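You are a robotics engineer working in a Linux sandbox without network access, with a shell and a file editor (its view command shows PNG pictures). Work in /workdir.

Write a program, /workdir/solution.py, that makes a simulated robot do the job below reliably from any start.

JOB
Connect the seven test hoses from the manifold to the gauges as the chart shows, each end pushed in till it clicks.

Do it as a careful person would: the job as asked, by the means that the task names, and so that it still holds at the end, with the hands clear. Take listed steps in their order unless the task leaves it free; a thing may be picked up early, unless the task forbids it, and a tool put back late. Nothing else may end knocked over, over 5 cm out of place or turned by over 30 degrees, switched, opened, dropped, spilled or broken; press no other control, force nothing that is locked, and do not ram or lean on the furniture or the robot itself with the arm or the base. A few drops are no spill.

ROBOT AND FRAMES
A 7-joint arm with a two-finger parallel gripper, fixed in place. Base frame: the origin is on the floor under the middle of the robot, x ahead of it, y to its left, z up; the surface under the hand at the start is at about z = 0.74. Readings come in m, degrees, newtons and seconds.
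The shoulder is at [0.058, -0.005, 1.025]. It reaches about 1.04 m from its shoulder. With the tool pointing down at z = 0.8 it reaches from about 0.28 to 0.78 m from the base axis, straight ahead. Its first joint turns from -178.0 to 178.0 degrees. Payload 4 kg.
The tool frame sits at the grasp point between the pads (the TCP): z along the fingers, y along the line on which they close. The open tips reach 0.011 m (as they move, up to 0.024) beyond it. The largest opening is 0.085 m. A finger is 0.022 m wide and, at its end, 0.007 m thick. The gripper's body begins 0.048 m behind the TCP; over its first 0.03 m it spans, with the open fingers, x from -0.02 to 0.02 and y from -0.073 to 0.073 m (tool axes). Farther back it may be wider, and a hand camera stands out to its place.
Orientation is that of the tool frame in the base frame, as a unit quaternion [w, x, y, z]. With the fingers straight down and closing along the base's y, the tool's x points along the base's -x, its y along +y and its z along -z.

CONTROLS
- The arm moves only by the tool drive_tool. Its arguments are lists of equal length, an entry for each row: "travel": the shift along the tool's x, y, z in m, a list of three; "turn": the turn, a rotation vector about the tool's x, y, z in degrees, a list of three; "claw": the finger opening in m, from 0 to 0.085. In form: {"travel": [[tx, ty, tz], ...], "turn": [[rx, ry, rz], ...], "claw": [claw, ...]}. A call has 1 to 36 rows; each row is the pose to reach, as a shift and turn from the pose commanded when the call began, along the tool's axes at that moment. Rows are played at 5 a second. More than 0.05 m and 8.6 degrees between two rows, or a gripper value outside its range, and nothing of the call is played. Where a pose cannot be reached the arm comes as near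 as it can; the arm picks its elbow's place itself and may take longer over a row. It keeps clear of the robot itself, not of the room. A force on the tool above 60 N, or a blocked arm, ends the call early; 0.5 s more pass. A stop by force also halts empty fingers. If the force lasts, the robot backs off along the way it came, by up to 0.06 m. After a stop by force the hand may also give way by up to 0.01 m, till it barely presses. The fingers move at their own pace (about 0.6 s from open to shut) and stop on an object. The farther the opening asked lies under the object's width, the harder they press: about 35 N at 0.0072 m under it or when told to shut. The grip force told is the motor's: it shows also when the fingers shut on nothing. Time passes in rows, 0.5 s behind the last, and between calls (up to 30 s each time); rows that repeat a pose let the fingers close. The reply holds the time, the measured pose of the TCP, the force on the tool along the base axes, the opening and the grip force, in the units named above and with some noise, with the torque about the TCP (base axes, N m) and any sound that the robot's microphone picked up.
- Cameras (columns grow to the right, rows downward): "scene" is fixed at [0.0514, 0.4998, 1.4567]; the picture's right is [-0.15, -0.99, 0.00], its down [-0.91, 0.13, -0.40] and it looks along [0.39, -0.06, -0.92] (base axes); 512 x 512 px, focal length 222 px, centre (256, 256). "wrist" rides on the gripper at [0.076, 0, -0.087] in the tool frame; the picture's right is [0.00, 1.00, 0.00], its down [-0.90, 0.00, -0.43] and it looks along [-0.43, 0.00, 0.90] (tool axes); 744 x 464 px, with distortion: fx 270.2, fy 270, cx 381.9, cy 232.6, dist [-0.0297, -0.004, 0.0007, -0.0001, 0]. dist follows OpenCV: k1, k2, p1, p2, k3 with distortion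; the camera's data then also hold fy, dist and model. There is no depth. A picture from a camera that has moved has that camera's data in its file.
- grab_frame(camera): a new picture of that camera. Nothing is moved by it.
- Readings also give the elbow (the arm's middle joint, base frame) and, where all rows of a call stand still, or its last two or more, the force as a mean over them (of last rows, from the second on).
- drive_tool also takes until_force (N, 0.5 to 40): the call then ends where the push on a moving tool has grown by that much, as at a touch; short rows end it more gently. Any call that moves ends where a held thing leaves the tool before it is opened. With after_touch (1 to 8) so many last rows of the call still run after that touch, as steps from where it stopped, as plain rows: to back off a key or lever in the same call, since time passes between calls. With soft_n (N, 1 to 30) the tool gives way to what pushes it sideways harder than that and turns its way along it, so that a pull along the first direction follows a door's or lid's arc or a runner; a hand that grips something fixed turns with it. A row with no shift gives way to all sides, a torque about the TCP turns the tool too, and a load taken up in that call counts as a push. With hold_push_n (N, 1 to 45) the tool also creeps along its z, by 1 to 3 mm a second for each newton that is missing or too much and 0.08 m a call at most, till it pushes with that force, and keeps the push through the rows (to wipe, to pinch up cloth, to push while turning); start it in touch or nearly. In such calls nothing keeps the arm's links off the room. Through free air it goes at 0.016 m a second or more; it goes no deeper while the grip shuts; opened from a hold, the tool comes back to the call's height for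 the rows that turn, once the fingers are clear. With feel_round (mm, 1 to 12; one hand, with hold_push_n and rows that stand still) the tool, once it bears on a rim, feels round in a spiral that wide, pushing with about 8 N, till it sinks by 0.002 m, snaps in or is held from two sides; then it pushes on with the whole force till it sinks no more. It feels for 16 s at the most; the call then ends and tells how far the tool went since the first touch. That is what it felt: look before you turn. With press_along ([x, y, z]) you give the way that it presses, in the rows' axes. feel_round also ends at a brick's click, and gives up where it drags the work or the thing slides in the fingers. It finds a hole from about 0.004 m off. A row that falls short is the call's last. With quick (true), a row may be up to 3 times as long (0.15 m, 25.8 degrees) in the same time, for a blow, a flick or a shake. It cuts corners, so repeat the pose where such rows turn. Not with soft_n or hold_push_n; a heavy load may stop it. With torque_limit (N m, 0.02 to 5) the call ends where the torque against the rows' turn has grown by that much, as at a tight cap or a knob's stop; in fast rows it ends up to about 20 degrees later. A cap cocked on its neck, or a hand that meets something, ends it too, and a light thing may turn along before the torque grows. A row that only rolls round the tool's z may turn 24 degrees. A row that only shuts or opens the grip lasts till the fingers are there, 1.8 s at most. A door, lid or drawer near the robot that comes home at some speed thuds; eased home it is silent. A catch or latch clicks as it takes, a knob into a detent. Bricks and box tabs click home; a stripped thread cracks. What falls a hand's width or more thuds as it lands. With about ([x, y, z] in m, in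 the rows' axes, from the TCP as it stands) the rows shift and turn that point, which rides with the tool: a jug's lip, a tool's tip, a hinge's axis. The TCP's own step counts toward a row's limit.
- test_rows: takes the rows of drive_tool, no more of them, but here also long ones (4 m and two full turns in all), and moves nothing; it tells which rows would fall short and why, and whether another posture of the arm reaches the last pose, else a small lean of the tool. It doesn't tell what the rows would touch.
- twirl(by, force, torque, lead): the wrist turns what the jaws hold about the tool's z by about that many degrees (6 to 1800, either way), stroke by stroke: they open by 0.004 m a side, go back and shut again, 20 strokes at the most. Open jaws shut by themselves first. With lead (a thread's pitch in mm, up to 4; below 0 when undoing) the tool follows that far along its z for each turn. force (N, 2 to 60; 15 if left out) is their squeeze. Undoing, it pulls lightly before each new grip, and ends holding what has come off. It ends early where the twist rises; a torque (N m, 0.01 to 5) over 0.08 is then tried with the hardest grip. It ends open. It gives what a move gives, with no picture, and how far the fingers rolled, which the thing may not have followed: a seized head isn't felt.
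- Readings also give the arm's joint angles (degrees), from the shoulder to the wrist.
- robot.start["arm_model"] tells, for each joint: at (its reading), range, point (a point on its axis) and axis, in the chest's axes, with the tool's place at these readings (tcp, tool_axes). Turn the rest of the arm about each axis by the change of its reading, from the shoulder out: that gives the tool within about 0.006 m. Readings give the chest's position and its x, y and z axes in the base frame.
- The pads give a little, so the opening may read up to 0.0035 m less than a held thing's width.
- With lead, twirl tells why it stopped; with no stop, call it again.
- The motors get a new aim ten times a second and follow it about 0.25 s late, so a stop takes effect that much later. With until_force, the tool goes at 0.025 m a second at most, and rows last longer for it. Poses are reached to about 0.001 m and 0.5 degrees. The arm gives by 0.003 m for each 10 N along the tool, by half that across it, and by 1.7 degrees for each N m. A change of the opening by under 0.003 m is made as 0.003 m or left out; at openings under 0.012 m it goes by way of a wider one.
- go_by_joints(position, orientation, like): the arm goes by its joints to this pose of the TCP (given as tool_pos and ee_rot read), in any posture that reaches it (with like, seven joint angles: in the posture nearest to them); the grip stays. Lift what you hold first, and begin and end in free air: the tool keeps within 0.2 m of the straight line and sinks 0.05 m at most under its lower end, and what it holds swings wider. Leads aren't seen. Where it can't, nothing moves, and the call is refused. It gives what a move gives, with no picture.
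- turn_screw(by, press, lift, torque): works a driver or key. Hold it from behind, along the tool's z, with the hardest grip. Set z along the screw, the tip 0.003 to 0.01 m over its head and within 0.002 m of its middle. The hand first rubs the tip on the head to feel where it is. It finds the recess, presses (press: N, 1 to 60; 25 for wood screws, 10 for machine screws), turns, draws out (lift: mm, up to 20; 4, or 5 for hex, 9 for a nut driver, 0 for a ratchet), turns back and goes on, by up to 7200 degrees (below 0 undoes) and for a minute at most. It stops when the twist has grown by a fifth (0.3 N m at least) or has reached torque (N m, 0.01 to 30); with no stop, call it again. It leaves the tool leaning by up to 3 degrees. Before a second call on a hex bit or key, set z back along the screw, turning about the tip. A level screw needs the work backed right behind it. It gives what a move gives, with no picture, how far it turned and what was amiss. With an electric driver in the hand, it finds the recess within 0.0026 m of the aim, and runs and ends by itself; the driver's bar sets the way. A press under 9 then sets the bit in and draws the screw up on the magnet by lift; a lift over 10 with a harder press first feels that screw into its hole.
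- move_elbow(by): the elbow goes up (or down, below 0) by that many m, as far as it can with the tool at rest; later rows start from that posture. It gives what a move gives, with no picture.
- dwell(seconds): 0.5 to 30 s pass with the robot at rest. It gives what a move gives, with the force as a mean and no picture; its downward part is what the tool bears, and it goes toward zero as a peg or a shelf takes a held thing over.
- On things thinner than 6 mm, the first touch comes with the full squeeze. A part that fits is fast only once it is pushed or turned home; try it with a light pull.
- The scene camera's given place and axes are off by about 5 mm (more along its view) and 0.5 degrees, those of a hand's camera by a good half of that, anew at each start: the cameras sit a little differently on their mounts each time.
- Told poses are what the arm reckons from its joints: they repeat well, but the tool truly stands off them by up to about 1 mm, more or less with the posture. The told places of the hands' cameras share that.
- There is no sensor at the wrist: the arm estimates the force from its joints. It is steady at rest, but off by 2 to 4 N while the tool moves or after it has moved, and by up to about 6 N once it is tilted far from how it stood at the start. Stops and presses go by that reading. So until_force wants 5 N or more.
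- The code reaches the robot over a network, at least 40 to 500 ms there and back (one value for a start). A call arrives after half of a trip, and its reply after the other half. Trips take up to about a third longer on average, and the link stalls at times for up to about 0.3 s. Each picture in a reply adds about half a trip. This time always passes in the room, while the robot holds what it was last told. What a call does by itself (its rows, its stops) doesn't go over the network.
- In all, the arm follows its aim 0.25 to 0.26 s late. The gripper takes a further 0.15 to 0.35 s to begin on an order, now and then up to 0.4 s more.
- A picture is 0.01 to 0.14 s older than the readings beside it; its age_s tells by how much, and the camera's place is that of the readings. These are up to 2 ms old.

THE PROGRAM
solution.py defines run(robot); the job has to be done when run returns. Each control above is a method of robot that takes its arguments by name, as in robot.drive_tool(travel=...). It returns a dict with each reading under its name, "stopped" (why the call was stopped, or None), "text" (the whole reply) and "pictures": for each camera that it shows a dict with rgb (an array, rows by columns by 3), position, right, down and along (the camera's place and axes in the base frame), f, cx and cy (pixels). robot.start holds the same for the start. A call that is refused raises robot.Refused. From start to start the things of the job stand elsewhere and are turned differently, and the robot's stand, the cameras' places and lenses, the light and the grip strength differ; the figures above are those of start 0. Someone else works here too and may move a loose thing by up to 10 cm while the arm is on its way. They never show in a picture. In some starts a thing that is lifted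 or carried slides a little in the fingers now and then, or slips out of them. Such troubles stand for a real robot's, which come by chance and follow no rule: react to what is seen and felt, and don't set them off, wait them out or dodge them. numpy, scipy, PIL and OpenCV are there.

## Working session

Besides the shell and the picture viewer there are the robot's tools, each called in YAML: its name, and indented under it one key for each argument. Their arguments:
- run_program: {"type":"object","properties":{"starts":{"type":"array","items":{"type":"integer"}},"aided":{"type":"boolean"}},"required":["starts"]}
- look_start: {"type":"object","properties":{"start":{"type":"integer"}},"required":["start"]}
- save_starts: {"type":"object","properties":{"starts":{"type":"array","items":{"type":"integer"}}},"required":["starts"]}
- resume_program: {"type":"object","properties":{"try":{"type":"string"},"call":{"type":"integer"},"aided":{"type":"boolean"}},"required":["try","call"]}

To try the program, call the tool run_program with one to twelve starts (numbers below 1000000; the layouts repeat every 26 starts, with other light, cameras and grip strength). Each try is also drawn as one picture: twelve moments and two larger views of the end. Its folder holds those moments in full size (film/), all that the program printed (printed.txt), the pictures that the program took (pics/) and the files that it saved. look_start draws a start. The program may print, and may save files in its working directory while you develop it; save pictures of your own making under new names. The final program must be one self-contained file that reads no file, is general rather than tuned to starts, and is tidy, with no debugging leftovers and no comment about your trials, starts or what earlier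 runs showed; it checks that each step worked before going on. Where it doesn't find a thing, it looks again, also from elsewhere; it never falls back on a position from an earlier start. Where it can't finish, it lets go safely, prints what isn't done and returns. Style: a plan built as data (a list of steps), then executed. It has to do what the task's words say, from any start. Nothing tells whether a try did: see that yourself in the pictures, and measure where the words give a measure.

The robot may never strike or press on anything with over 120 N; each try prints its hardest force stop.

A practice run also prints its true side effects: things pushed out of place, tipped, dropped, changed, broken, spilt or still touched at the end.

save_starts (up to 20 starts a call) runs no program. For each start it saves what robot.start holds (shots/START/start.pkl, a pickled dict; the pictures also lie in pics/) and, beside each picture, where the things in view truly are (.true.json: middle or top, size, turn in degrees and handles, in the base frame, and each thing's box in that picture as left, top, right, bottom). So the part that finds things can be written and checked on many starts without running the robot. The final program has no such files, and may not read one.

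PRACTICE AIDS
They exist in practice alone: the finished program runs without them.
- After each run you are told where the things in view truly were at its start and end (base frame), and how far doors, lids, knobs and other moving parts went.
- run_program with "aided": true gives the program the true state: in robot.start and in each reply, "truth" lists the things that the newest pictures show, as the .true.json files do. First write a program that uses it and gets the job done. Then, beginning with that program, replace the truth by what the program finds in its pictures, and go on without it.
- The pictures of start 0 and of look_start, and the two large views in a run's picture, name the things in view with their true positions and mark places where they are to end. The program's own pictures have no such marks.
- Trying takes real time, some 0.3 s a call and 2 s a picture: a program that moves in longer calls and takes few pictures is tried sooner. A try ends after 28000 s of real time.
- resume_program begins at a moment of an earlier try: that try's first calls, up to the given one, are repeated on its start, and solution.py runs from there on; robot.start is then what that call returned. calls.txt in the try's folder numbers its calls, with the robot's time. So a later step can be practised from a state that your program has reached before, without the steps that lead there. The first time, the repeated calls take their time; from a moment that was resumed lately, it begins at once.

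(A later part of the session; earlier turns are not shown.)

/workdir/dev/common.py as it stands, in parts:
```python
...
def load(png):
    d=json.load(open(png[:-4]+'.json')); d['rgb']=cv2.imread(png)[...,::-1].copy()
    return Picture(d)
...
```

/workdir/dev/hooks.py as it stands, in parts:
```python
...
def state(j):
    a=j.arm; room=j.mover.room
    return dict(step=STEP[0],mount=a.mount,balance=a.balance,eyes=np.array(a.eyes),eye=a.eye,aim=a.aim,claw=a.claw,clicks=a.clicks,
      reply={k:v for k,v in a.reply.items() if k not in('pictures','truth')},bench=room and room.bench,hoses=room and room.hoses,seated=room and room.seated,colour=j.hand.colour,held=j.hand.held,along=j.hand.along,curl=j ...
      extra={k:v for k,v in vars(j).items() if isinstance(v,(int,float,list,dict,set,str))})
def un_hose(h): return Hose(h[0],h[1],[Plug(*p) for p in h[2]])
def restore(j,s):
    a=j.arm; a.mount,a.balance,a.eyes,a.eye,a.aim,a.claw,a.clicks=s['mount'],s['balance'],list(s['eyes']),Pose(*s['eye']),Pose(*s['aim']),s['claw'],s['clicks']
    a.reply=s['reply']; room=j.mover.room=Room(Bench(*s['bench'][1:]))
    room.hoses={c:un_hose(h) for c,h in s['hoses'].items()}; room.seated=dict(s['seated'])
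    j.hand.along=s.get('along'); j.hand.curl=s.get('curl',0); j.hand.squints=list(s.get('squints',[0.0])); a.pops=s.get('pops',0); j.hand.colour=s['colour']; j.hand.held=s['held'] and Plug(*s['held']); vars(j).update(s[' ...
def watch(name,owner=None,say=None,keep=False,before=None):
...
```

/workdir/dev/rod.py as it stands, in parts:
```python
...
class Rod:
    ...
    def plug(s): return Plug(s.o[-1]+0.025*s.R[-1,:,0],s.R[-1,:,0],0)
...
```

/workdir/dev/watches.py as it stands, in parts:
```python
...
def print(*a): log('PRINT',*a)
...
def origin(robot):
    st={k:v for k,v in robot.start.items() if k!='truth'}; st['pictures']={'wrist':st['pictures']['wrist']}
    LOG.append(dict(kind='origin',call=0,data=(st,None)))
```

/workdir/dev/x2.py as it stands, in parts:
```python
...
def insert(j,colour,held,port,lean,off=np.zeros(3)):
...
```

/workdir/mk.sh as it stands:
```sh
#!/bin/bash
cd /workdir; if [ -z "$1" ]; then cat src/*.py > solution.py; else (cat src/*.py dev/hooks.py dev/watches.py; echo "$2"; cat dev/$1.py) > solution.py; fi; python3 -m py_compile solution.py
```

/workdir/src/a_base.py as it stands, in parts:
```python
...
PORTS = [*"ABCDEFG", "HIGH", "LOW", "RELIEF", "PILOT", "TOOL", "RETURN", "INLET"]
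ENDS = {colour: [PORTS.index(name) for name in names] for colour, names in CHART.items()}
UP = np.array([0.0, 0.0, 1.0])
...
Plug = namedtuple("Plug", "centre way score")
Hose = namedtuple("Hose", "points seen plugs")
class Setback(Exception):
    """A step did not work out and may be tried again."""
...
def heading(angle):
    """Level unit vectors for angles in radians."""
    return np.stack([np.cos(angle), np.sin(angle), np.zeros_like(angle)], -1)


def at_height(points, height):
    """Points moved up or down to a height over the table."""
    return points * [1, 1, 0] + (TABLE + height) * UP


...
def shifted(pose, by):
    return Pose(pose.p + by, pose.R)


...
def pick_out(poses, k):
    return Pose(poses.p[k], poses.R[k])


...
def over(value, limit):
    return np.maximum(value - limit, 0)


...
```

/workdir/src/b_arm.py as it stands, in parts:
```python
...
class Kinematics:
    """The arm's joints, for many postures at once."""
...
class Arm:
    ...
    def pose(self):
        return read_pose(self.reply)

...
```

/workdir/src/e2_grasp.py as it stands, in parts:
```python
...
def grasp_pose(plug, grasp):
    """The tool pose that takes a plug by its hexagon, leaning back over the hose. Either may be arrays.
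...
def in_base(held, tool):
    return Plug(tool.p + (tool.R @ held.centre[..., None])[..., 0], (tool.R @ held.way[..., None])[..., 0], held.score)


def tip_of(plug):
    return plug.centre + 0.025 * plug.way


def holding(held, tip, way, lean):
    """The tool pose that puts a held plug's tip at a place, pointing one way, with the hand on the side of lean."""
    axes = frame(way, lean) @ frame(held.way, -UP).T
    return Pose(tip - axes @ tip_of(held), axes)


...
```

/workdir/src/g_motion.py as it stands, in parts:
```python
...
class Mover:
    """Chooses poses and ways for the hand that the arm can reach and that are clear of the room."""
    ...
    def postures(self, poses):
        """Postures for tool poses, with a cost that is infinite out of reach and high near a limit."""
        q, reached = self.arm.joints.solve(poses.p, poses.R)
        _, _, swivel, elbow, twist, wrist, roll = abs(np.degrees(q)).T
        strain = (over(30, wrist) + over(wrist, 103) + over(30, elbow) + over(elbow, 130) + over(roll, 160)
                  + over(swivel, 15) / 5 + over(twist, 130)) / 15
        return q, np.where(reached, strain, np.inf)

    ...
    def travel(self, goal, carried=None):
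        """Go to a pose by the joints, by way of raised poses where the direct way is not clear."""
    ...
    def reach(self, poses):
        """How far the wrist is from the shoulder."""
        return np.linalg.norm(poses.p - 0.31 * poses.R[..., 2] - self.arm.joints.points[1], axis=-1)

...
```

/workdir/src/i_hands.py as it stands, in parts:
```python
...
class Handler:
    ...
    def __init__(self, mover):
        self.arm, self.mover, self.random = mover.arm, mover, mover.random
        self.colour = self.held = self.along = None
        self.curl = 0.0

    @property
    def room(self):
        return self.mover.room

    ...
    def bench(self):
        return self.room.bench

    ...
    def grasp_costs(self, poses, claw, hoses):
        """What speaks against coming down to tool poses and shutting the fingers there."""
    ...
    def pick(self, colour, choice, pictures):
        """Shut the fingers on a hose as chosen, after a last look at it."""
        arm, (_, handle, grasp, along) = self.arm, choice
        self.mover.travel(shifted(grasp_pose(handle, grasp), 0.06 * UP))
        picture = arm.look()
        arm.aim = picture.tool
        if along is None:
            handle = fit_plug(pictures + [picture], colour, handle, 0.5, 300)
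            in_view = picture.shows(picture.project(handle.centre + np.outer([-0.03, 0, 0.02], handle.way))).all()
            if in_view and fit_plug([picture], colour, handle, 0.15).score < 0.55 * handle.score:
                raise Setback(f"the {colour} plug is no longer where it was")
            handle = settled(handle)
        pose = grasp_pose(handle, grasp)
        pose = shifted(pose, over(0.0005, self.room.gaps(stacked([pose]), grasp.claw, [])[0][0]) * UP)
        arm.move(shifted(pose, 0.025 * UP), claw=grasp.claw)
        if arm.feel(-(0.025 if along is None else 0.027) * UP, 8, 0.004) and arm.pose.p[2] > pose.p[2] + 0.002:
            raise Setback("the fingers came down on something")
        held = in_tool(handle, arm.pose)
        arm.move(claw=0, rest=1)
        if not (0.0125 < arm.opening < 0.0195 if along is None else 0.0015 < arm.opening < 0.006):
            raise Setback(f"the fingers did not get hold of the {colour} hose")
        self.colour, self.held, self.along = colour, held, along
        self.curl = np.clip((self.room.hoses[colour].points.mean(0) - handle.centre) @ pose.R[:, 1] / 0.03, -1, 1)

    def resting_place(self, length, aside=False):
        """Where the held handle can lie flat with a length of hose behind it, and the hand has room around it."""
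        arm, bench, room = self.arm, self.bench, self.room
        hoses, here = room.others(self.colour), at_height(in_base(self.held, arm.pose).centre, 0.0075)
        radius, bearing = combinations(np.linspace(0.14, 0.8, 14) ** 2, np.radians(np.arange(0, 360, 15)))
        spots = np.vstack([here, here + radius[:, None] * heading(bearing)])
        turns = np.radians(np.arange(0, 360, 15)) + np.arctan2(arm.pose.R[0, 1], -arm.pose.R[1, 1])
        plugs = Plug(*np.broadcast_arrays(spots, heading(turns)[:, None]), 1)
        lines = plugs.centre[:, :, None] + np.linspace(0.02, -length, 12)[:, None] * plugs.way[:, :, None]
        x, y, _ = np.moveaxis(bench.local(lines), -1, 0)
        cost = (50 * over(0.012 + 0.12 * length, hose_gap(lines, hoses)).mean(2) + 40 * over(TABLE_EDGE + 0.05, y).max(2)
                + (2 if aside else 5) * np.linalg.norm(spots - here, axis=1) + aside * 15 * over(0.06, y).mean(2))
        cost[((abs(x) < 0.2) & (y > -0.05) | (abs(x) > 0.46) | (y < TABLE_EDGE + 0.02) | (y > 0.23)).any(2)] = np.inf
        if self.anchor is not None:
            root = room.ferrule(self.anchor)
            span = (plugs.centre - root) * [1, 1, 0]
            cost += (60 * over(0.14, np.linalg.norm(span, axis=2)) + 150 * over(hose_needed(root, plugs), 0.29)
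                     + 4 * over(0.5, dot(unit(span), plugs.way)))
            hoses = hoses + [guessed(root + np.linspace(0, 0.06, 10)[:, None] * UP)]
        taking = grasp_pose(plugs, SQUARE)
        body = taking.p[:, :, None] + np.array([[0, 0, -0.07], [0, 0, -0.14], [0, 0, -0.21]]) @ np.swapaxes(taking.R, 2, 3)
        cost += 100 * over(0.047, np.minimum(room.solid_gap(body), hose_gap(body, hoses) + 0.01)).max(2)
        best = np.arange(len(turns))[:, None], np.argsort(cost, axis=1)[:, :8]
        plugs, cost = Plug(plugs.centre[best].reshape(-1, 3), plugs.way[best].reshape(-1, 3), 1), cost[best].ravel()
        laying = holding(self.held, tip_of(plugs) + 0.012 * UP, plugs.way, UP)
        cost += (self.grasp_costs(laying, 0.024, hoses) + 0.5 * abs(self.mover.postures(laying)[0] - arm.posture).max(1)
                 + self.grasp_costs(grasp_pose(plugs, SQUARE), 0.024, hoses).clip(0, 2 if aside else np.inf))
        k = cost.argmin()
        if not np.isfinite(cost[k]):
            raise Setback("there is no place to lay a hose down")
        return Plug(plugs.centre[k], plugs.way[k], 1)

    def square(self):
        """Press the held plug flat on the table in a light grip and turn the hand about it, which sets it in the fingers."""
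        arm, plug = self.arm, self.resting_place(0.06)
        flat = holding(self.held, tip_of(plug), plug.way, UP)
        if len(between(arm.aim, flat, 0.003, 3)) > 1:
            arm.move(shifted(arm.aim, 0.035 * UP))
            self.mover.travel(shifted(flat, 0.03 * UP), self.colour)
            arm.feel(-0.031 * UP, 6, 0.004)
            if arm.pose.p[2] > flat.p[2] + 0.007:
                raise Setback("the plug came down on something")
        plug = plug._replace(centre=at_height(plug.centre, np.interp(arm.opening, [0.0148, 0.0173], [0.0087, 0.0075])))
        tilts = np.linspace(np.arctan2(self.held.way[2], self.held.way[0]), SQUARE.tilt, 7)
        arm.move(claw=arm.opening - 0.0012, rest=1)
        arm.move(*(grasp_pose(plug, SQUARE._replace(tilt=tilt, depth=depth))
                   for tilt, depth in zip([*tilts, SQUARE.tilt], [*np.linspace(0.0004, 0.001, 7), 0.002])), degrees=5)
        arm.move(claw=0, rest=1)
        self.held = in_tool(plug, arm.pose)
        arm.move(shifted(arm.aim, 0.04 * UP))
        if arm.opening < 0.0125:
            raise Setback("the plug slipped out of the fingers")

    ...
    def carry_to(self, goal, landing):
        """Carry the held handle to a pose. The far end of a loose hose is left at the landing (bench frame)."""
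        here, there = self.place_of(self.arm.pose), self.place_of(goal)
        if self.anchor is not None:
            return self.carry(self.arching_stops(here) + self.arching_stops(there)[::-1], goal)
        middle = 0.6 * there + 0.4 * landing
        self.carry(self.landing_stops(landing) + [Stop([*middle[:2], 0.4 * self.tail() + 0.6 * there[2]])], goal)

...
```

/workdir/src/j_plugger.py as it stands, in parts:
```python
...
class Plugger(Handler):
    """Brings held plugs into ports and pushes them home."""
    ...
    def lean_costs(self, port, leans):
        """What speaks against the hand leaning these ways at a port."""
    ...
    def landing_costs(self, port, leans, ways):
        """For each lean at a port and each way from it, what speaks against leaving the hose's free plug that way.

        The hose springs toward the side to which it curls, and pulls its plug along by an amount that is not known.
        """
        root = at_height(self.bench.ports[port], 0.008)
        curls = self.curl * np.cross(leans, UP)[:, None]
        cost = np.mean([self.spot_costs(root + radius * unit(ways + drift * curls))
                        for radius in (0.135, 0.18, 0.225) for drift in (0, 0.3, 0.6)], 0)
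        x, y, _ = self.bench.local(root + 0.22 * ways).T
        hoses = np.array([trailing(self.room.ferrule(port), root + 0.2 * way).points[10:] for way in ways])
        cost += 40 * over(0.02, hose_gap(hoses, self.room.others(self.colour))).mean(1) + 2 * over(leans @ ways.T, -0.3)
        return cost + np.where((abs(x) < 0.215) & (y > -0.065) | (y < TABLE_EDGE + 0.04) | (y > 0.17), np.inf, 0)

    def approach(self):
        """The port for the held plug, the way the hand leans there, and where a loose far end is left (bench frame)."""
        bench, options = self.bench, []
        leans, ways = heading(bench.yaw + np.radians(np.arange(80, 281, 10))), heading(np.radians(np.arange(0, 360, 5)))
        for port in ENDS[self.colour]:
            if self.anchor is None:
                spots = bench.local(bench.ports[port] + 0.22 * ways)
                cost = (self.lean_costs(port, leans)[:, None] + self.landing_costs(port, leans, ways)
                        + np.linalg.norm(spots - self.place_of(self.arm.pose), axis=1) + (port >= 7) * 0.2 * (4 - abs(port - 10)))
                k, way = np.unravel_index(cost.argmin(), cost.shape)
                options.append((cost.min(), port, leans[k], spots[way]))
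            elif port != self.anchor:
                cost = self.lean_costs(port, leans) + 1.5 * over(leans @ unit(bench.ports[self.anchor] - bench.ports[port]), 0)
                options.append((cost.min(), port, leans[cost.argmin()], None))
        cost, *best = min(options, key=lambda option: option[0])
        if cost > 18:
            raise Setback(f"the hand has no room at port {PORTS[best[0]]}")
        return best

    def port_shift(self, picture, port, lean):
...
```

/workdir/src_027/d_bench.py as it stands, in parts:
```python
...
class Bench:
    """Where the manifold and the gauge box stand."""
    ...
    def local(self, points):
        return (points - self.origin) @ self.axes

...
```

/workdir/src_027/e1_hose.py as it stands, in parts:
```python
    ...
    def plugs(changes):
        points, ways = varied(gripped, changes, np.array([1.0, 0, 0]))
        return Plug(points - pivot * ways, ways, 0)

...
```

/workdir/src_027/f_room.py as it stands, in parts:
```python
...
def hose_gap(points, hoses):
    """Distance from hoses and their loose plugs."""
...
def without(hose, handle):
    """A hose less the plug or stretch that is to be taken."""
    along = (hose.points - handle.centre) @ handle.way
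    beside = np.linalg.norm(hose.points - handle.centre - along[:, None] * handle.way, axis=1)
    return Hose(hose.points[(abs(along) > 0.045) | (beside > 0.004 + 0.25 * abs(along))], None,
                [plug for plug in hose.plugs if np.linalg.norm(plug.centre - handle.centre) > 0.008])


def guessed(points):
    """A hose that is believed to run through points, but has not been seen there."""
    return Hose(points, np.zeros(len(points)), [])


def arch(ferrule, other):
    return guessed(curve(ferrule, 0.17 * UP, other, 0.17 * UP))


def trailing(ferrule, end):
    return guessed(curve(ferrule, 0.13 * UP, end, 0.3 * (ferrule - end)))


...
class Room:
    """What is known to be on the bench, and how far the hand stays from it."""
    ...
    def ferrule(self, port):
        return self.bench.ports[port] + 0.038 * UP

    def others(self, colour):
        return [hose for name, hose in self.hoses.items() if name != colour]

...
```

```bash
cd /workdir && python3 - <<'EOF'
def sub(path, old, new, count=1):
    s=open(path).read()
    assert old in s, (path, old)
    open(path,'w').write(s.replace(old,new,count))
sub('src/i_hands.py','''        self.curl = 0.0

''','''        self.curl, self.far_part = 0.0, None

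''')
sub('src/i_hands.py','''        self.curl = np.clip((self.room.hoses[colour].points.mean(0) - handle.centre) @ pose.R[:, 1] / 0.03, -1, 1)
''','''        points, _, plugs = hose = self.room.hoses[colour]
        self.curl = np.clip((points.mean(0) - handle.centre) @ pose.R[:, 1] / 0.03, -1, 1)
        far = points[::-1] if np.linalg.norm(points[0] - handle.centre) < np.linalg.norm(points[-1] - handle.centre) else points
        self.far_part = Hose(far[:16], None, without(hose, handle).plugs)
''')
sub('src/i_hands.py','points, _, plugs = hose = self','points, _, _ = hose = self')
sub('src/i_hands.py','''        hoses, here = room.others(self.colour), at_height(in_base(self.held, arm.pose).centre, 0.0075)
''','''        hoses, here = room.others(self.colour) + [self.far_part], at_height(in_base(self.held, arm.pose).centre, 0.0075)
''')
sub('src/i_hands.py','''            hoses = hoses + [guessed(root + np.linspace(0, 0.06, 10)[:, None] * UP)]
''','')
sub('src/i_hands.py','''        best = np.arange(len(turns))[:, None], np.argsort(cost, axis=1)[:, :8]
''','''        cost[0, 0] -= 0.6
        best = np.arange(len(turns))[:, None], np.argsort(cost, axis=1)[:, :8]
''')
sub('src/j_plugger.py','''        for port in ENDS[self.colour]:
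            if self.anchor is None:
                spots = bench.local(bench.ports[port] + 0.22 * ways)
                cost = (self.lean_costs(port, leans)[:, None] + self.landing_costs(port, leans, ways)
''','''        for port in ENDS[self.colour]:
            cost = self.lean_costs(port, leans)
            if cost.min() > 15 and port != self.anchor:
                raise Setback(f"the hand has no room at port {PORTS[port]}")
            if self.anchor is None:
                spots = bench.local(bench.ports[port] + 0.22 * ways)
                cost = (cost[:, None] - cost.min() + self.landing_costs(port, leans, ways)
''')
sub('src/j_plugger.py','''                cost = self.lean_costs(port, leans) + 1.5 * over''','''                cost += 1.5 * over''')
sub('src/j_plugger.py','''        cost, *best = min(options, key=lambda option: option[0])
        if cost > 18:
            raise Setback(f"the hand has no room at port {PORTS[best[0]]}")
        return best
''','''        return min(options, key=lambda option: option[0])[1:]
''')
sub('src/j_plugger.py','cost += 40 * over(0.02, hose_gap(hoses','cost += 150 * over(0.02, hose_gap(hoses')
s=open('dev/hooks.py').read()
s=s.replace("curl=j.hand.curl,","curl=j.hand.curl,far_part=j.hand.far_part,").replace("j.hand.curl=s.get('curl',0);","j.hand.curl=s.get('curl',0); j.hand.far_part=s.get('far_part') and un_hose(s['far_part']);")
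open('dev/hooks.py','w').write(s)
EOF
cat dev/t_lean.py | head -20
cat > dev/t_lean2.py <<'EOF'
import sys; sys.path.insert(0,'/workdir/dev')
from common import *
rough=pickle.load(open('/workdir/rough.pkl','rb'))
class A: pass
for s in map(int,sys.argv[1:]):
    st=pickle.load(open(f'/workdir/shots/{s}/start.pkl','rb'))
    r=rough[s]; b=Bench(*r[:3]) if not hasattr(r[0],'__len__') else Bench(r[0][0],r[0][1],r[1])
    arm=A(); arm.joints=Kinematics(st); m=Mover.__new__(Mover); m.arm=arm; m.room=Room(b); m.random=np.random.default_rng(0)
    h=Plugger(m); h.held=Plug(np.array([-0.0043,0,0.0199]),np.array([np.sin(0.593),0,np.cos(0.593)]),1)
    az=np.arange(80,281,10); leans=heading(b.yaw+np.radians(az))
    print('start',s,'r %.2f'%np.hypot(*b.origin[:2]),'\n       ',' '.join('%4d'%((a+90+180)%360-180) for a in az))
    for c in ('white','black','yellow','orange','red','green','blue'):
        h.colour=c
        for p in ENDS[c]:
            print('%-7s'%PORTS[p],' '.join('%4.1f'%v if v<30 else '   .' for v in h.lean_costs(p,leans)))
        for p in ENDS[c]: m.room.seated[p]=c
        m.room.hoses[c]=arch(*[m.room.ferrule(p) for p in ENDS[c]])
EOF
export OMP_NUM_THREADS=1; python3 dev/t_lean2.py 20 0 17
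```

```text
exec(open('/workdir/dev/common.py').read())
import multiprocessing as mp
class A: pass
def job(s):
    st=pickle.load(open(f'/workdir/shots/{s}/start.pkl','rb'))
    b=spot_gauge_box(Picture(st['pictures']['scene']))[0]
    arm=A(); arm.joints=Kinematics(st); room=Room(b); mv=Mover(arm,room)
    held=Plug(np.array([-0.005,0,0.0248]),unit([np.sin(0.7),0,np.cos(0.7)]),0)
    angs=np.arange(-180,180,15.)
    out=[]
    for port in (1,3,5,7,10,13):
        leans=heading(np.radians(angs)+b.yaw+np.pi)
        P=stacked([upright(held,b.ports[port]-0.007*UP,l) for l in leans])
        q,strain=mv.postures(P)
        out.append(''.join('.' if not np.isfinite(x) else str(min(9,int(x*2))) for x in strain))
    return s,b,out,np.linalg.norm((b.origin-arm.joints.points[0])[:2]),np.degrees(b.yaw-np.arctan2(*(b.origin-arm.joints.points[0])[1::-1]))
if __name__=='__main__':
    with mp.Pool(2) as p: R=p.map(job,range(26))
    pickle.dump({s:(b.origin[0],b.origin[1],b.yaw) for s,b,*_ in R},open('/workdir/rough.pkl','wb'))
    print('cols: lean from +Y,(-X at 6), -Y at 12, (+X at 18)')
start 20 r 0.41 
         170 -180 -170 -160 -150 -140 -130 -120 -110 -100  -90  -80  -70  -60  -50  -40  -30  -20  -10    0   10
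E        0.0  0.0  0.0  0.2  0.7    .    .    .    .    .    .    .    .    .  0.5  0.0  0.0  0.0  0.0  0.0  0.0
INLET    0.0  0.0  0.0  0.0  0.3  2.1  2.3  1.8  2.3  1.7  2.2  2.0  0.4  0.0  0.0  0.0  0.0  0.0  0.0  0.0  0.0
G        4.6  5.7  2.9  2.4    .    .    .    .    .    .    .    .  0.5  0.0  0.0  0.0  0.0  0.0  0.0  0.0  0.0
RETURN   0.0  0.0  0.0  0.0  0.4  1.4    .  4.5  5.7  6.2  5.2  5.0  5.1  3.2  4.0  4.3  3.9  2.7  3.0  3.8  2.9
C        0.0  0.0  0.0  0.0  0.1  0.6    .    .    .    .    .    .    .    .    .  1.6  1.0  1.5  2.4  5.0  3.3
TOOL     0.0  0.0  0.0  0.0  0.0  0.3  2.0  2.3  2.9  4.3  4.9  6.1  6.0  3.9  5.3  5.3  4.7  4.4  5.3  5.7  3.5
F        4.0  4.0  2.9  2.7    .    .    .    .    .    .    .    .    .  2.2  3.0  3.4  3.0  2.3  2.8  3.8  3.2
PILOT    0.0  0.0  0.0  0.0  0.4  0.9  2.0  4.3  6.0  6.0  5.6  4.8  5.4  5.4  5.1  5.6  5.2  4.1  4.2  5.2  3.2
A        0.0  0.0  0.0  0.0  0.0  0.0  0.2  0.7    .    .    .    .    .    .    .    .  1.5  1.9  2.4  5.0  3.3
RELIEF   0.0  0.0  0.0  0.0  0.0  0.0  0.2  2.0  3.3  3.9  5.5  5.6  6.1  5.3  4.8  5.3  5.2  4.4  5.3  5.7  3.5
D        4.0  4.0  2.9  2.4  3.6    .    .    .    .    .    .    .    .    .    .  3.8  3.1  2.6  3.5  5.7  5.3
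LOW      0.0  0.0  0.0  0.0  0.4  0.8  1.5  3.0  5.7  6.2  5.1  5.2  4.9  5.5  7.0  5.7  5.2  3.9  4.0  5.0  3.1
B        3.0  3.8  2.9  2.3  3.2  3.6  3.6    .    .    .    .    .    .    .    .    .  3.7  2.8  3.5  5.7  5.3
HIGH     0.0  0.0  0.0  0.0  0.0  0.0  0.0  0.3  3.1  4.3  5.1  6.3  5.7  5.6  6.2  5.8  5.2  4.4  5.3  5.7  3.5
start 0 r 0.58 
         170 -180 -170 -160 -150 -140 -130 -120 -110 -100  -90  -80  -70  -60  -50  -40  -30  -20  -10    0   10
E        0.0  0.0  0.0  0.0  0.0  0.0  0.0  0.4    .  2.0  1.9  2.5  2.0  1.8  1.9  0.2  0.0  0.0  0.0  0.0  0.0
INLET    0.9  0.0  0.0  0.0  0.0  0.0  0.0  0.6  2.2  1.8  2.6  1.8  2.0  0.5  0.0  0.0  0.0  0.0  0.0  0.0    .
G        4.6  5.7  2.8  1.9  1.7  1.2  1.1    .  2.0  1.8  2.5  1.9  1.9  2.2  0.3  0.0  0.0  0.0  0.0  0.0  0.0
RETURN     .  0.0  0.0  0.0  0.4  0.8  1.5  2.9  5.6  6.0  5.8  4.8  4.9  4.0  4.0  4.3  3.9  2.7  3.0  3.8  3.4
C        0.0  0.0  0.0  0.0  0.0  0.0  0.0  0.0  0.3    .    .  2.0  2.6  2.0  2.5  1.9  0.8  1.5  2.4  5.0  3.3
TOOL       .  0.7  0.0  0.0  0.0  0.0  0.0  0.1  1.9  4.1  5.0  6.4  6.0  5.2  5.6  5.3  4.7  4.4  5.3  5.7  3.6
F        4.0  4.0  2.9  2.3  3.2  3.4  3.1  2.6  3.3  3.0  2.7  2.7  3.5  3.7  3.6  3.4  3.0  2.3  2.8  3.8  3.2
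PILOT      .    .  0.0  0.0  0.4  0.8  1.5  2.6  4.3  6.0  5.1  5.4  4.9  5.3  5.5  5.6  5.2  4.1  4.2  5.2  3.2
A          .  0.3  0.1  0.1  0.2  0.2  0.2  0.1  0.1  0.0  0.7    .  1.8  2.2  2.4  2.8  1.3  1.5  2.4  5.0  3.3
RELIEF     .    .    .  0.0  0.0  0.0  0.0  0.1  1.2  3.1  5.3  6.0  5.9  5.6  5.3  5.3  5.2  4.4  5.3  5.7  3.5
D        4.0  4.0  2.9  2.3  3.2  3.4  3.0  1.9  2.3    .  2.6  3.2  3.1  3.7  5.0  4.0  3.1  2.6  3.5  5.7  5.3
LOW        .    .    .  0.7  0.4  0.8  1.5  2.6  3.9  4.7  5.0  4.8  5.7  5.3  6.2  5.8  5.2  3.9  4.0  5.0  3.1
B        3.3  3.8  2.9  2.4  3.3  3.5  3.1  1.8  1.4  1.4    .  2.7  3.9  3.6  4.8  5.5  3.5  2.6  3.5  5.7  5.3
HIGH       .    .    .    .  0.3  0.0  0.0  0.1  1.1  2.2  4.4  5.8  6.8  5.5  5.8  5.8  5.2  4.4  5.3  5.7  3.5
start 17 r 0.62 
         170 -180 -170 -160 -150 -140 -130 -120 -110 -100  -90  -80  -70  -60  -50  -40  -30  -20  -10    0   10
E        0.3  0.0  0.0  0.0  0.0  0.0  0.0  0.0  0.0  0.4  2.1  1.8  2.0  2.6  1.9  2.0  0.9  0.1  0.0  0.0  0.0
INLET      .    .  0.0  0.0  0.0  0.0  0.0  0.0  0.2  1.4  1.9  2.1  2.1  1.9  1.5  0.2  0.0  0.0  0.0  0.0  0.0
G        4.6  5.7  2.8  1.9  1.7  1.2  0.7  0.2  0.4    .  2.1  1.8  2.4  1.9  1.9  2.2  0.2  0.0  0.0  0.0  0.0
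RETURN     .    .  0.9  0.0  0.4  0.8  1.5  2.6  3.9  4.8  5.5  4.7  5.4  4.9  5.9  4.8  3.9  2.7  3.0  3.8  2.9
C          .    .  1.0  0.0  0.0  0.0  0.0  0.0  0.0  0.0  0.5  2.1  2.0  2.0  2.5  2.8  2.8  2.0  2.4  5.0  3.3
TOOL       .    .    .  0.6  0.0  0.0  0.0  0.1  1.1  2.3  4.7  5.9  6.5  5.3  7.3  5.9  4.7  4.4  5.3  5.7  3.5
F        4.0  4.0  2.9  2.3  3.2  3.4  3.0  1.8  1.5  1.9  2.5  3.0  3.8  3.6  5.0  5.5  3.6  2.3  2.8  3.8  3.2
PILOT      .    .    .    .  0.8  0.8  1.5  2.6  3.9  4.1  4.1  4.8  5.0  5.3  6.8  6.5  5.3  4.1  4.2  5.2  3.2
A          .    .    .    .    .  0.0  0.0  0.0  0.0  0.0  0.0  0.4  1.9  1.8  3.1  2.6  2.8  2.2  2.4  5.0  3.3
RELIEF     .    .    .    .    .  0.3  0.0  0.1  1.1  2.0  3.6  5.3  6.0  6.2  6.2  6.4  5.4  4.4  5.3  5.7  3.5
D          .  4.7  2.9  2.3  3.2  3.4  3.0  1.8  1.4  1.1  1.5  3.0  3.0  4.3  4.7  5.4  5.3  2.9  3.5  5.7  5.3
LOW        .    .    .    .    .    .  1.8  2.6  3.9  4.1  3.3  3.7  4.6  5.7  6.6  6.7  5.5  3.9  4.0  5.0  3.1
B          .    .    .    .  3.2  3.4  3.0  1.8  1.4  1.0  0.6  1.8  3.2  3.6  5.5  5.4  5.2  3.2  3.5  5.7  5.3
HIGH       .    .    .    .    .    .    .  0.4  1.1  2.0  3.2  4.3  5.2  5.1  5.9  6.4  5.5  4.4  5.3  5.7  3.9
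```

```bash
cd /workdir && export OMP_NUM_THREADS=1 OPENBLAS_NUM_THREADS=1; printf "%s\n" 015_start2 015_start15 016_start0 016_start6 016_start12 016_start18 016_start20 016_start23 016_start25 | xargs -P2 -I{} sh -c 'echo {} $(python3 dev/fake.py {})'; for r in 015_start2 015_start15 016_start6 016_start12 016_start18 016_start20 016_start23 016_start25; do echo == $r; grep -E "PRINT|Error|connections" /tmp/fake$r/log.txt | cut -c1-170; grep approach /tmp/fake$r/log.txt | cut -d' ' -f5- | sed 's/ lean//; s/ land//; s/ 42)/)/' | tr '\n' ';'; echo; done
```

```text
015_start15 seated 14 t 1079.0 calls 543
015_start2 seated 14 t 1081.8 calls 550
016_start0 seated 14 t 1118.1 calls 547
016_start6 seated 14 t 1161.8 calls 579
016_start12 seated 14 t 1186.1 calls 588
016_start18 seated 14 t 1198.7 calls 600
016_start20 seated 14 t 1070.3 calls 539
016_start23 seated 14 t 1076.4 calls 539
016_start25 seated 14 t 1074.4 calls 543
== 015_start2
< 2 connections 0.0s {'red': ['orange'], 'blue': ['orange']} white black yellow orange red green blue
E -160 (244 -94);INLET -30;G -40 (-56 -109);RETURN 170;C -140 (145 -111);TOOL 170;F -20 (-110 -92);PILOT 170;A -130 (71 -76);RELIEF 170;D -160 (190 -111);LOW 170;B -110 (-258 142);HIGH 170;
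== 015_start15
< 2 connections 0.0s {'blue': ['orange']} white black yellow orange red green blue
INLET -170 (260 -51);E 170;G -40 (-56 -108);RETURN 180;TOOL -150 (224 2);C 170;F -60 (-110 -91);PILOT -170;A 170 (71 -77);RELIEF -170;D -160 (190 -112);LOW -160;B -160 (109 -95);HIGH -160;
== 016_start6
< 2 connections 0.0s {} white black yellow orange red green blue
PRINT plug in one end of the green hose: there is no place to lay a hose down
E -30 (-146 -110);INLET -30;G -40 (-56 -110);RETURN -170;C -140 (145 -110);TOOL -160;F -20 (-109 -93);PILOT -160;A -130 (55 -110);RELIEF -150;D -120 (207 -75);LOW -150;B -120 (109 -93);HIGH -140;
== 016_start12
< 2 connections 0.0s {'red': ['blue'], 'blue': ['orange'], 'white': ['yellow'], 'black': ['yellow']} yellow black white orange red green blue
C -170 (136 -125);TOOL -30;G -50 (-71 -77);RETURN -20;E -50 (-161 -77);INLET -30;F -60 (-109 -94);PILOT -170;A -140 (46 -125);RELIEF -160;D -160 (200 -92);LOW -160;B -20 (-289 -94);HIGH -150;
== 016_start18
< 2 connections 0.0s {'orange': ['green']} red green orange yellow black white blue
PRINT plug in one end of the green hose: there is no place to lay a hose down
A -140 (56 -110);RELIEF -30;D -40 (-191 -110);LOW -170;F -50 (-117 -75);PILOT -0;C -130 (146 -110);TOOL -10;G -40 (-56 -110);RETURN -10;E -160 (244 -93);INLET -30;B -90 (-281 110);HIGH -170;
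== 016_start20
< 2 connections 0.0s {} white black yellow orange red green blue
E -170 (252 -74);INLET -30;G -50 (-71 -76);RETURN 170;C -150 (146 -109);TOOL 170;F -70 (258 142);PILOT 170;A -140 (56 -109);RELIEF 170;D -160 (200 -92);LOW 170;B -160 (110 -92);HIGH 170;
== 016_start23
< 2 connections 0.0s {'blue': ['orange']} white black yellow orange red green blue
E -40 (-136 -125);INLET -30;G -50 (-72 -74);RETURN 170;TOOL -150 (235 19);C 170;F -60 (-101 -109);PILOT -180;A -130 (55 -111);RELIEF -180;D -160 (199 -94);LOW -170;B -90 (-280 111);HIGH -170;
== 016_start25
< 2 connections 0.0s {'red': ['black']} white black yellow orange red green blue
E -150 (236 -110);INLET -30;G -40 (-55 -110);RETURN 170;C -150 (146 -110);TOOL 170;F -160 (231 169);PILOT 170;A -150 (56 -110);RELIEF 170;D -160 (207 -75);LOW 170;B -110 (-270 126);HIGH 170;
```

```bash
cd /workdir && for r in 016_start6 016_start18; do grep -B12 -A6 "PRINT" /tmp/fake$r/log.txt | grep -vE "PIC" | cut -c1-200; done
```

```text
409 go_by 817.4 0 q [78, 55, 0, 56, 2, 52, -81] (-291.1 27.5 109.8) F [0, 0, 0] o 0.03 0   
< 410 locate 0.2s green 2 pics r3.52 (-265.2 156.7 6.9) az20 el-2 s0.80 | (-252.8 117.6 7.0) az19 el-1 s0.72 
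< 410 plug_grasp 0.0s cost 2.0 (-252.8 117.6 7.5) az19 el0 s0.72 tilt 0 roll -16 depth -1.2 claw 23 flip 1
411 go_by 819.9 0 q [72, 65, 0, 37, 2, 60, -99] (-245.2 113.8 88.8) F [0, 0, 0] o 0.03 0   
413 drive 821.7 2 q [72, 67, 0, 39, 2, 56, -100] (-245.2 113.8 53.8) F [0, 0, 0] o 0.023 0   
414 drive 824.0 7 q [72, 69, 0, 40, 2, 54, -100] (-245.2 113.8 28.8) F [0, 0, 0] o 0.023 0   
415 drive 825.3 2 q [72, 69, 0, 40, 2, 54, -100] (-245.2 113.8 28.8) F [0, 0, 0] o 0.0176 0   
< 415 pick 0.0s o 0.0176 curl -0.7 [-6.  -0.  22.2] pitch 90.0 yaw -0.0 0.72 
< 415 resting_place SETBACK there is no place to lay a hose down
< 415 square SETBACK there is no place to lay a hose down
PRINT plug in one end of the green hose: there is no place to lay a hose down
416 drive 826.6 2 q [72, 66, 0, 38, 2, 58, -100] (-245.2 113.8 68.8) F [0, 0, 0] o 0.0176 0   
< 416 resting_place 0.3s (110.4 -92.2 7.5) az4 el0 s1.00
> 416 carry (-253 118 202) (-253 118 35)h (-246 19 35)h (-240 -80 35)h (-158 -109 25)h (-158 -109 -20)h (3 -99 163)
417 go_by 828.4 0 q [79, 58, 0, 32, 19, 70, -108] (-251.0 113.5 222.8) F [0, 0, 0] o 0.0176 0   
418 go_by 830.2 0 q [76, 42, 0, 33, 19, 81, -112] (-178.1 77.3 411.7) F [0, 0, 0] o 0.0176 0   
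419 go_by 832.6 0 q [64, 33, 0, 48, -8, 77, -87] (-156.5 21.8 395.4) F [0, 0, 0] o 0.0176 0   
83 go_by 154.8 0 q [79, 58, 0, 45, -1, 75, -117] (-385.3 16.1 115.3) F [0, 0, 0] o 0.03 0   
< 84 locate 0.2s green 2 pics r3.59 (-300.0 120.0 6.9) az-15 el0 s0.77 | (-309.1 81.5 6.4) az-14 el-1 s0.82 
< 84 plug_grasp 0.1s cost 0.9 (-300.0 120.0 7.5) az-15 el0 s0.77 tilt -10 roll 0 depth 0.0 claw 28 flip 1
85 go_by 157.0 0 q [65, 62, 0, 43, -8, 68, -122] (-290.8 117.6 87.1) F [0, 0, 0] o 0.03 0   
87 drive 158.8 2 q [65, 64, 0, 45, -9, 64, -121] (-290.8 117.6 52.1) F [0, 0, 0] o 0.028 0   
88 drive 161.1 7 q [65, 66, 0, 46, -9, 61, -121] (-290.8 117.6 27.1) F [0, 0, 0] o 0.028 0   
89 drive 162.4 2 q [65, 66, 0, 46, -9, 61, -121] (-290.8 117.6 27.1) F [0, 0, 0] o 0.0176 0   
< 89 pick 0.1s o 0.0176 curl 0.7 [-6.  0. 21.] pitch 100.0 yaw -0.0 0.77 
< 89 resting_place SETBACK there is no place to lay a hose down
< 89 square SETBACK there is no place to lay a hose down
PRINT plug in one end of the green hose: there is no place to lay a hose down
90 drive 163.7 2 q [65, 63, 0, 44, -9, 66, -122] (-290.8 117.6 67.1) F [0, 0, 0] o 0.0176 0   
< 90 resting_place 0.3s (63.3 -89.8 7.5) az0 el0 s1.00
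> 90 carry (-300 120 202) (-300 120 35)h (-270 20 35)h (-240 -80 35)h (-206 -92 25)h (-206 -92 -20)h (-44 -91 163)
91 go_by 165.3 0 q [64, 53, 0, 40, -11, 76, -120] (-289.5 117.0 220.3) F [0, 0, 0] o 0.0176 0   
92 go_by 167.0 0 q [53, 43, 0, 32, -22, 92, -111] (-209.3 100.6 384.1) F [0, 0, 0] o 0.0176 0   
93 go_by 169.2 0 q [59, 26, 0, 56, -8, 85, -104] (-181.5 3.2 400.4) F [0, 0, 0] o 0.0176 0   
```

```bash
cd /workdir && python3 - <<'EOF'
def sub(path, old, new, count=1):
    s=open(path).read()
    assert old in s, (path, old)
    open(path,'w').write(s.replace(old,new,count))
sub('src/i_hands.py','''        taking = grasp_pose(plugs, SQUARE)
''','''        taking, laying = grasp_pose(plugs, SQUARE), holding(self.held, tip_of(plugs) + 0.012 * UP, plugs.way, UP)
        cost[(self.mover.reach(laying) > 0.71) | (abs(self.mover.reach(taking) - 0.485) > 0.225)] = np.inf
''')
sub('src/i_hands.py','''        plugs, cost = Plug(plugs.centre[best].reshape(-1, 3), plugs.way[best].reshape(-1, 3), 1), cost[best].ravel()
        laying = holding(self.held, tip_of(plugs) + 0.012 * UP, plugs.way, UP)
        cost += (self.grasp_costs(laying, 0.024, hoses) + 0.5 * abs(self.mover.postures(laying)[0] - arm.posture).max(1)
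                 + self.grasp_costs(grasp_pose(plugs, SQUARE), 0.024, hoses).clip(0, 2 if aside else np.inf))
        k = cost.argmin()
        if not np.isfinite(cost[k]):
            raise Setback("there is no place to lay a hose down")
        return Plug(plugs.centre[k], plugs.way[k], 1)
''','''        taking, laying = pick_out(taking, best), pick_out(laying, best)
        cost = (cost[best] + self.grasp_costs(laying, 0.024, hoses) + 0.5 * abs(self.mover.postures(laying)[0] - arm.posture).max(1)
                + self.grasp_costs(taking, 0.024, hoses).clip(0, 2 if aside else np.inf))
        if not np.isfinite(cost.min()):
            raise Setback("there is no place to lay a hose down")
        return Plug(plugs.centre[best][cost.argmin()], plugs.way[best][cost.argmin()], 1)
''')
sub('src/i_hands.py','''        best = np.arange(len(turns))[:, None], np.argsort(cost, axis=1)[:, :8]
''','''        best = np.repeat(np.arange(len(turns)), 10), np.argsort(cost, axis=1)[:, :10].ravel()
''')
sub('src/i_hands.py','''            self.mover.travel(shifted(flat, 0.03 * UP), self.colour)
''','''            if np.linalg.norm(flat.p - arm.aim.p) < 0.22:
                self.mover.travel(shifted(flat, 0.03 * UP), self.colour)
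            else:
                self.carry_to(shifted(flat, 0.03 * UP), self.bench.local(plug.centre - 0.15 * plug.way))
''')
sub('src/j_plugger.py','''        hoses = np.array([trailing(self.room.ferrule(port), root + 0.2 * way).points[10:] for way in ways])
        cost += 150 * over(0.02, hose_gap(hoses, self.room.others(self.colour))).mean(1) + 2 * over(leans @ ways.T, -0.3)
''','''        lines = root + np.linspace(0.02, 0.18, 20)[:, None] * ways[:, None]
        for hose in self.room.others(self.colour):
            cost += 0.7 * (hose_gap(lines, [guessed(at_height(hose.points, 0.008))]).min(1) < 0.006)
        cost += 2 * over(leans @ ways.T, -0.3)
''')
EOF
export OMP_NUM_THREADS=1 OPENBLAS_NUM_THREADS=1; printf "%s\n" 015_start2 016_start6 016_start18 016_start20 | xargs -P2 -I{} sh -c 'echo {} $(python3 dev/fake.py {})'; for r in 015_start2 016_start6 016_start18 016_start20; do echo == $r; grep -E "PRINT|Error|connections" /tmp/fake$r/log.txt | cut -c1-170; grep approach /tmp/fake$r/log.txt | cut -d' ' -f5- | sed 's/ lean//; s/ land//; s/ 42)/)/' | tr '\n' ';'; echo; done; ./mk.sh full "LIMIT=8;TMAX=520"
```

```text
015_start2 seated 14 t 1097.8 calls 548
016_start6 seated 14 t 1125.4 calls 561
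016_start20 seated 14 t 1069.4 calls 540
016_start18 seated 14 t 1125.8 calls 580
== 015_start2
< 2 connections 0.0s {'red': ['orange'], 'blue': ['orange']} white black yellow orange red green blue
E -160 (244 -94);INLET -30;G -40 (-56 -109);RETURN 170;C -140 (145 -111);TOOL 170;F -20 (-117 -74);PILOT 170;A -130 (71 -76);RELIEF 170;D -160 (190 -111);LOW 170;B -120 (109 -94);HIGH 170;
== 016_start6
< 2 connections 0.0s {} white black yellow orange red green blue
E -30 (-146 -110);INLET -30;G -40 (-56 -110);RETURN -170;C -140 (145 -110);TOOL -160;F -20 (-117 -75);PILOT -160;A -130 (55 -110);RELIEF -150;D -120 (207 -75);LOW -150;B -120 (109 -93);HIGH -140;
== 016_start18
< 2 connections 0.0s {'orange': ['green']} red green orange yellow black white blue
A -140 (56 -110);RELIEF -30;D -30 (-191 -110);LOW -170;F -50 (-117 -75);PILOT -0;C -130 (146 -110);TOOL -10;G -40 (-56 -110);RETURN -10;E -160 (244 -93);INLET -30;B -20 (-289 -93);HIGH -170;
== 016_start20
< 2 connections 0.0s {} white black yellow orange red green blue
E -170 (252 -74);INLET -30;G -50 (-71 -76);RETURN 170;C -150 (146 -109);TOOL 170;F -60 (-100 -111);PILOT 170;A -140 (56 -109);RELIEF 170;D -160 (207 -74);LOW 170;B -160 (117 -74);HIGH 170;
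```

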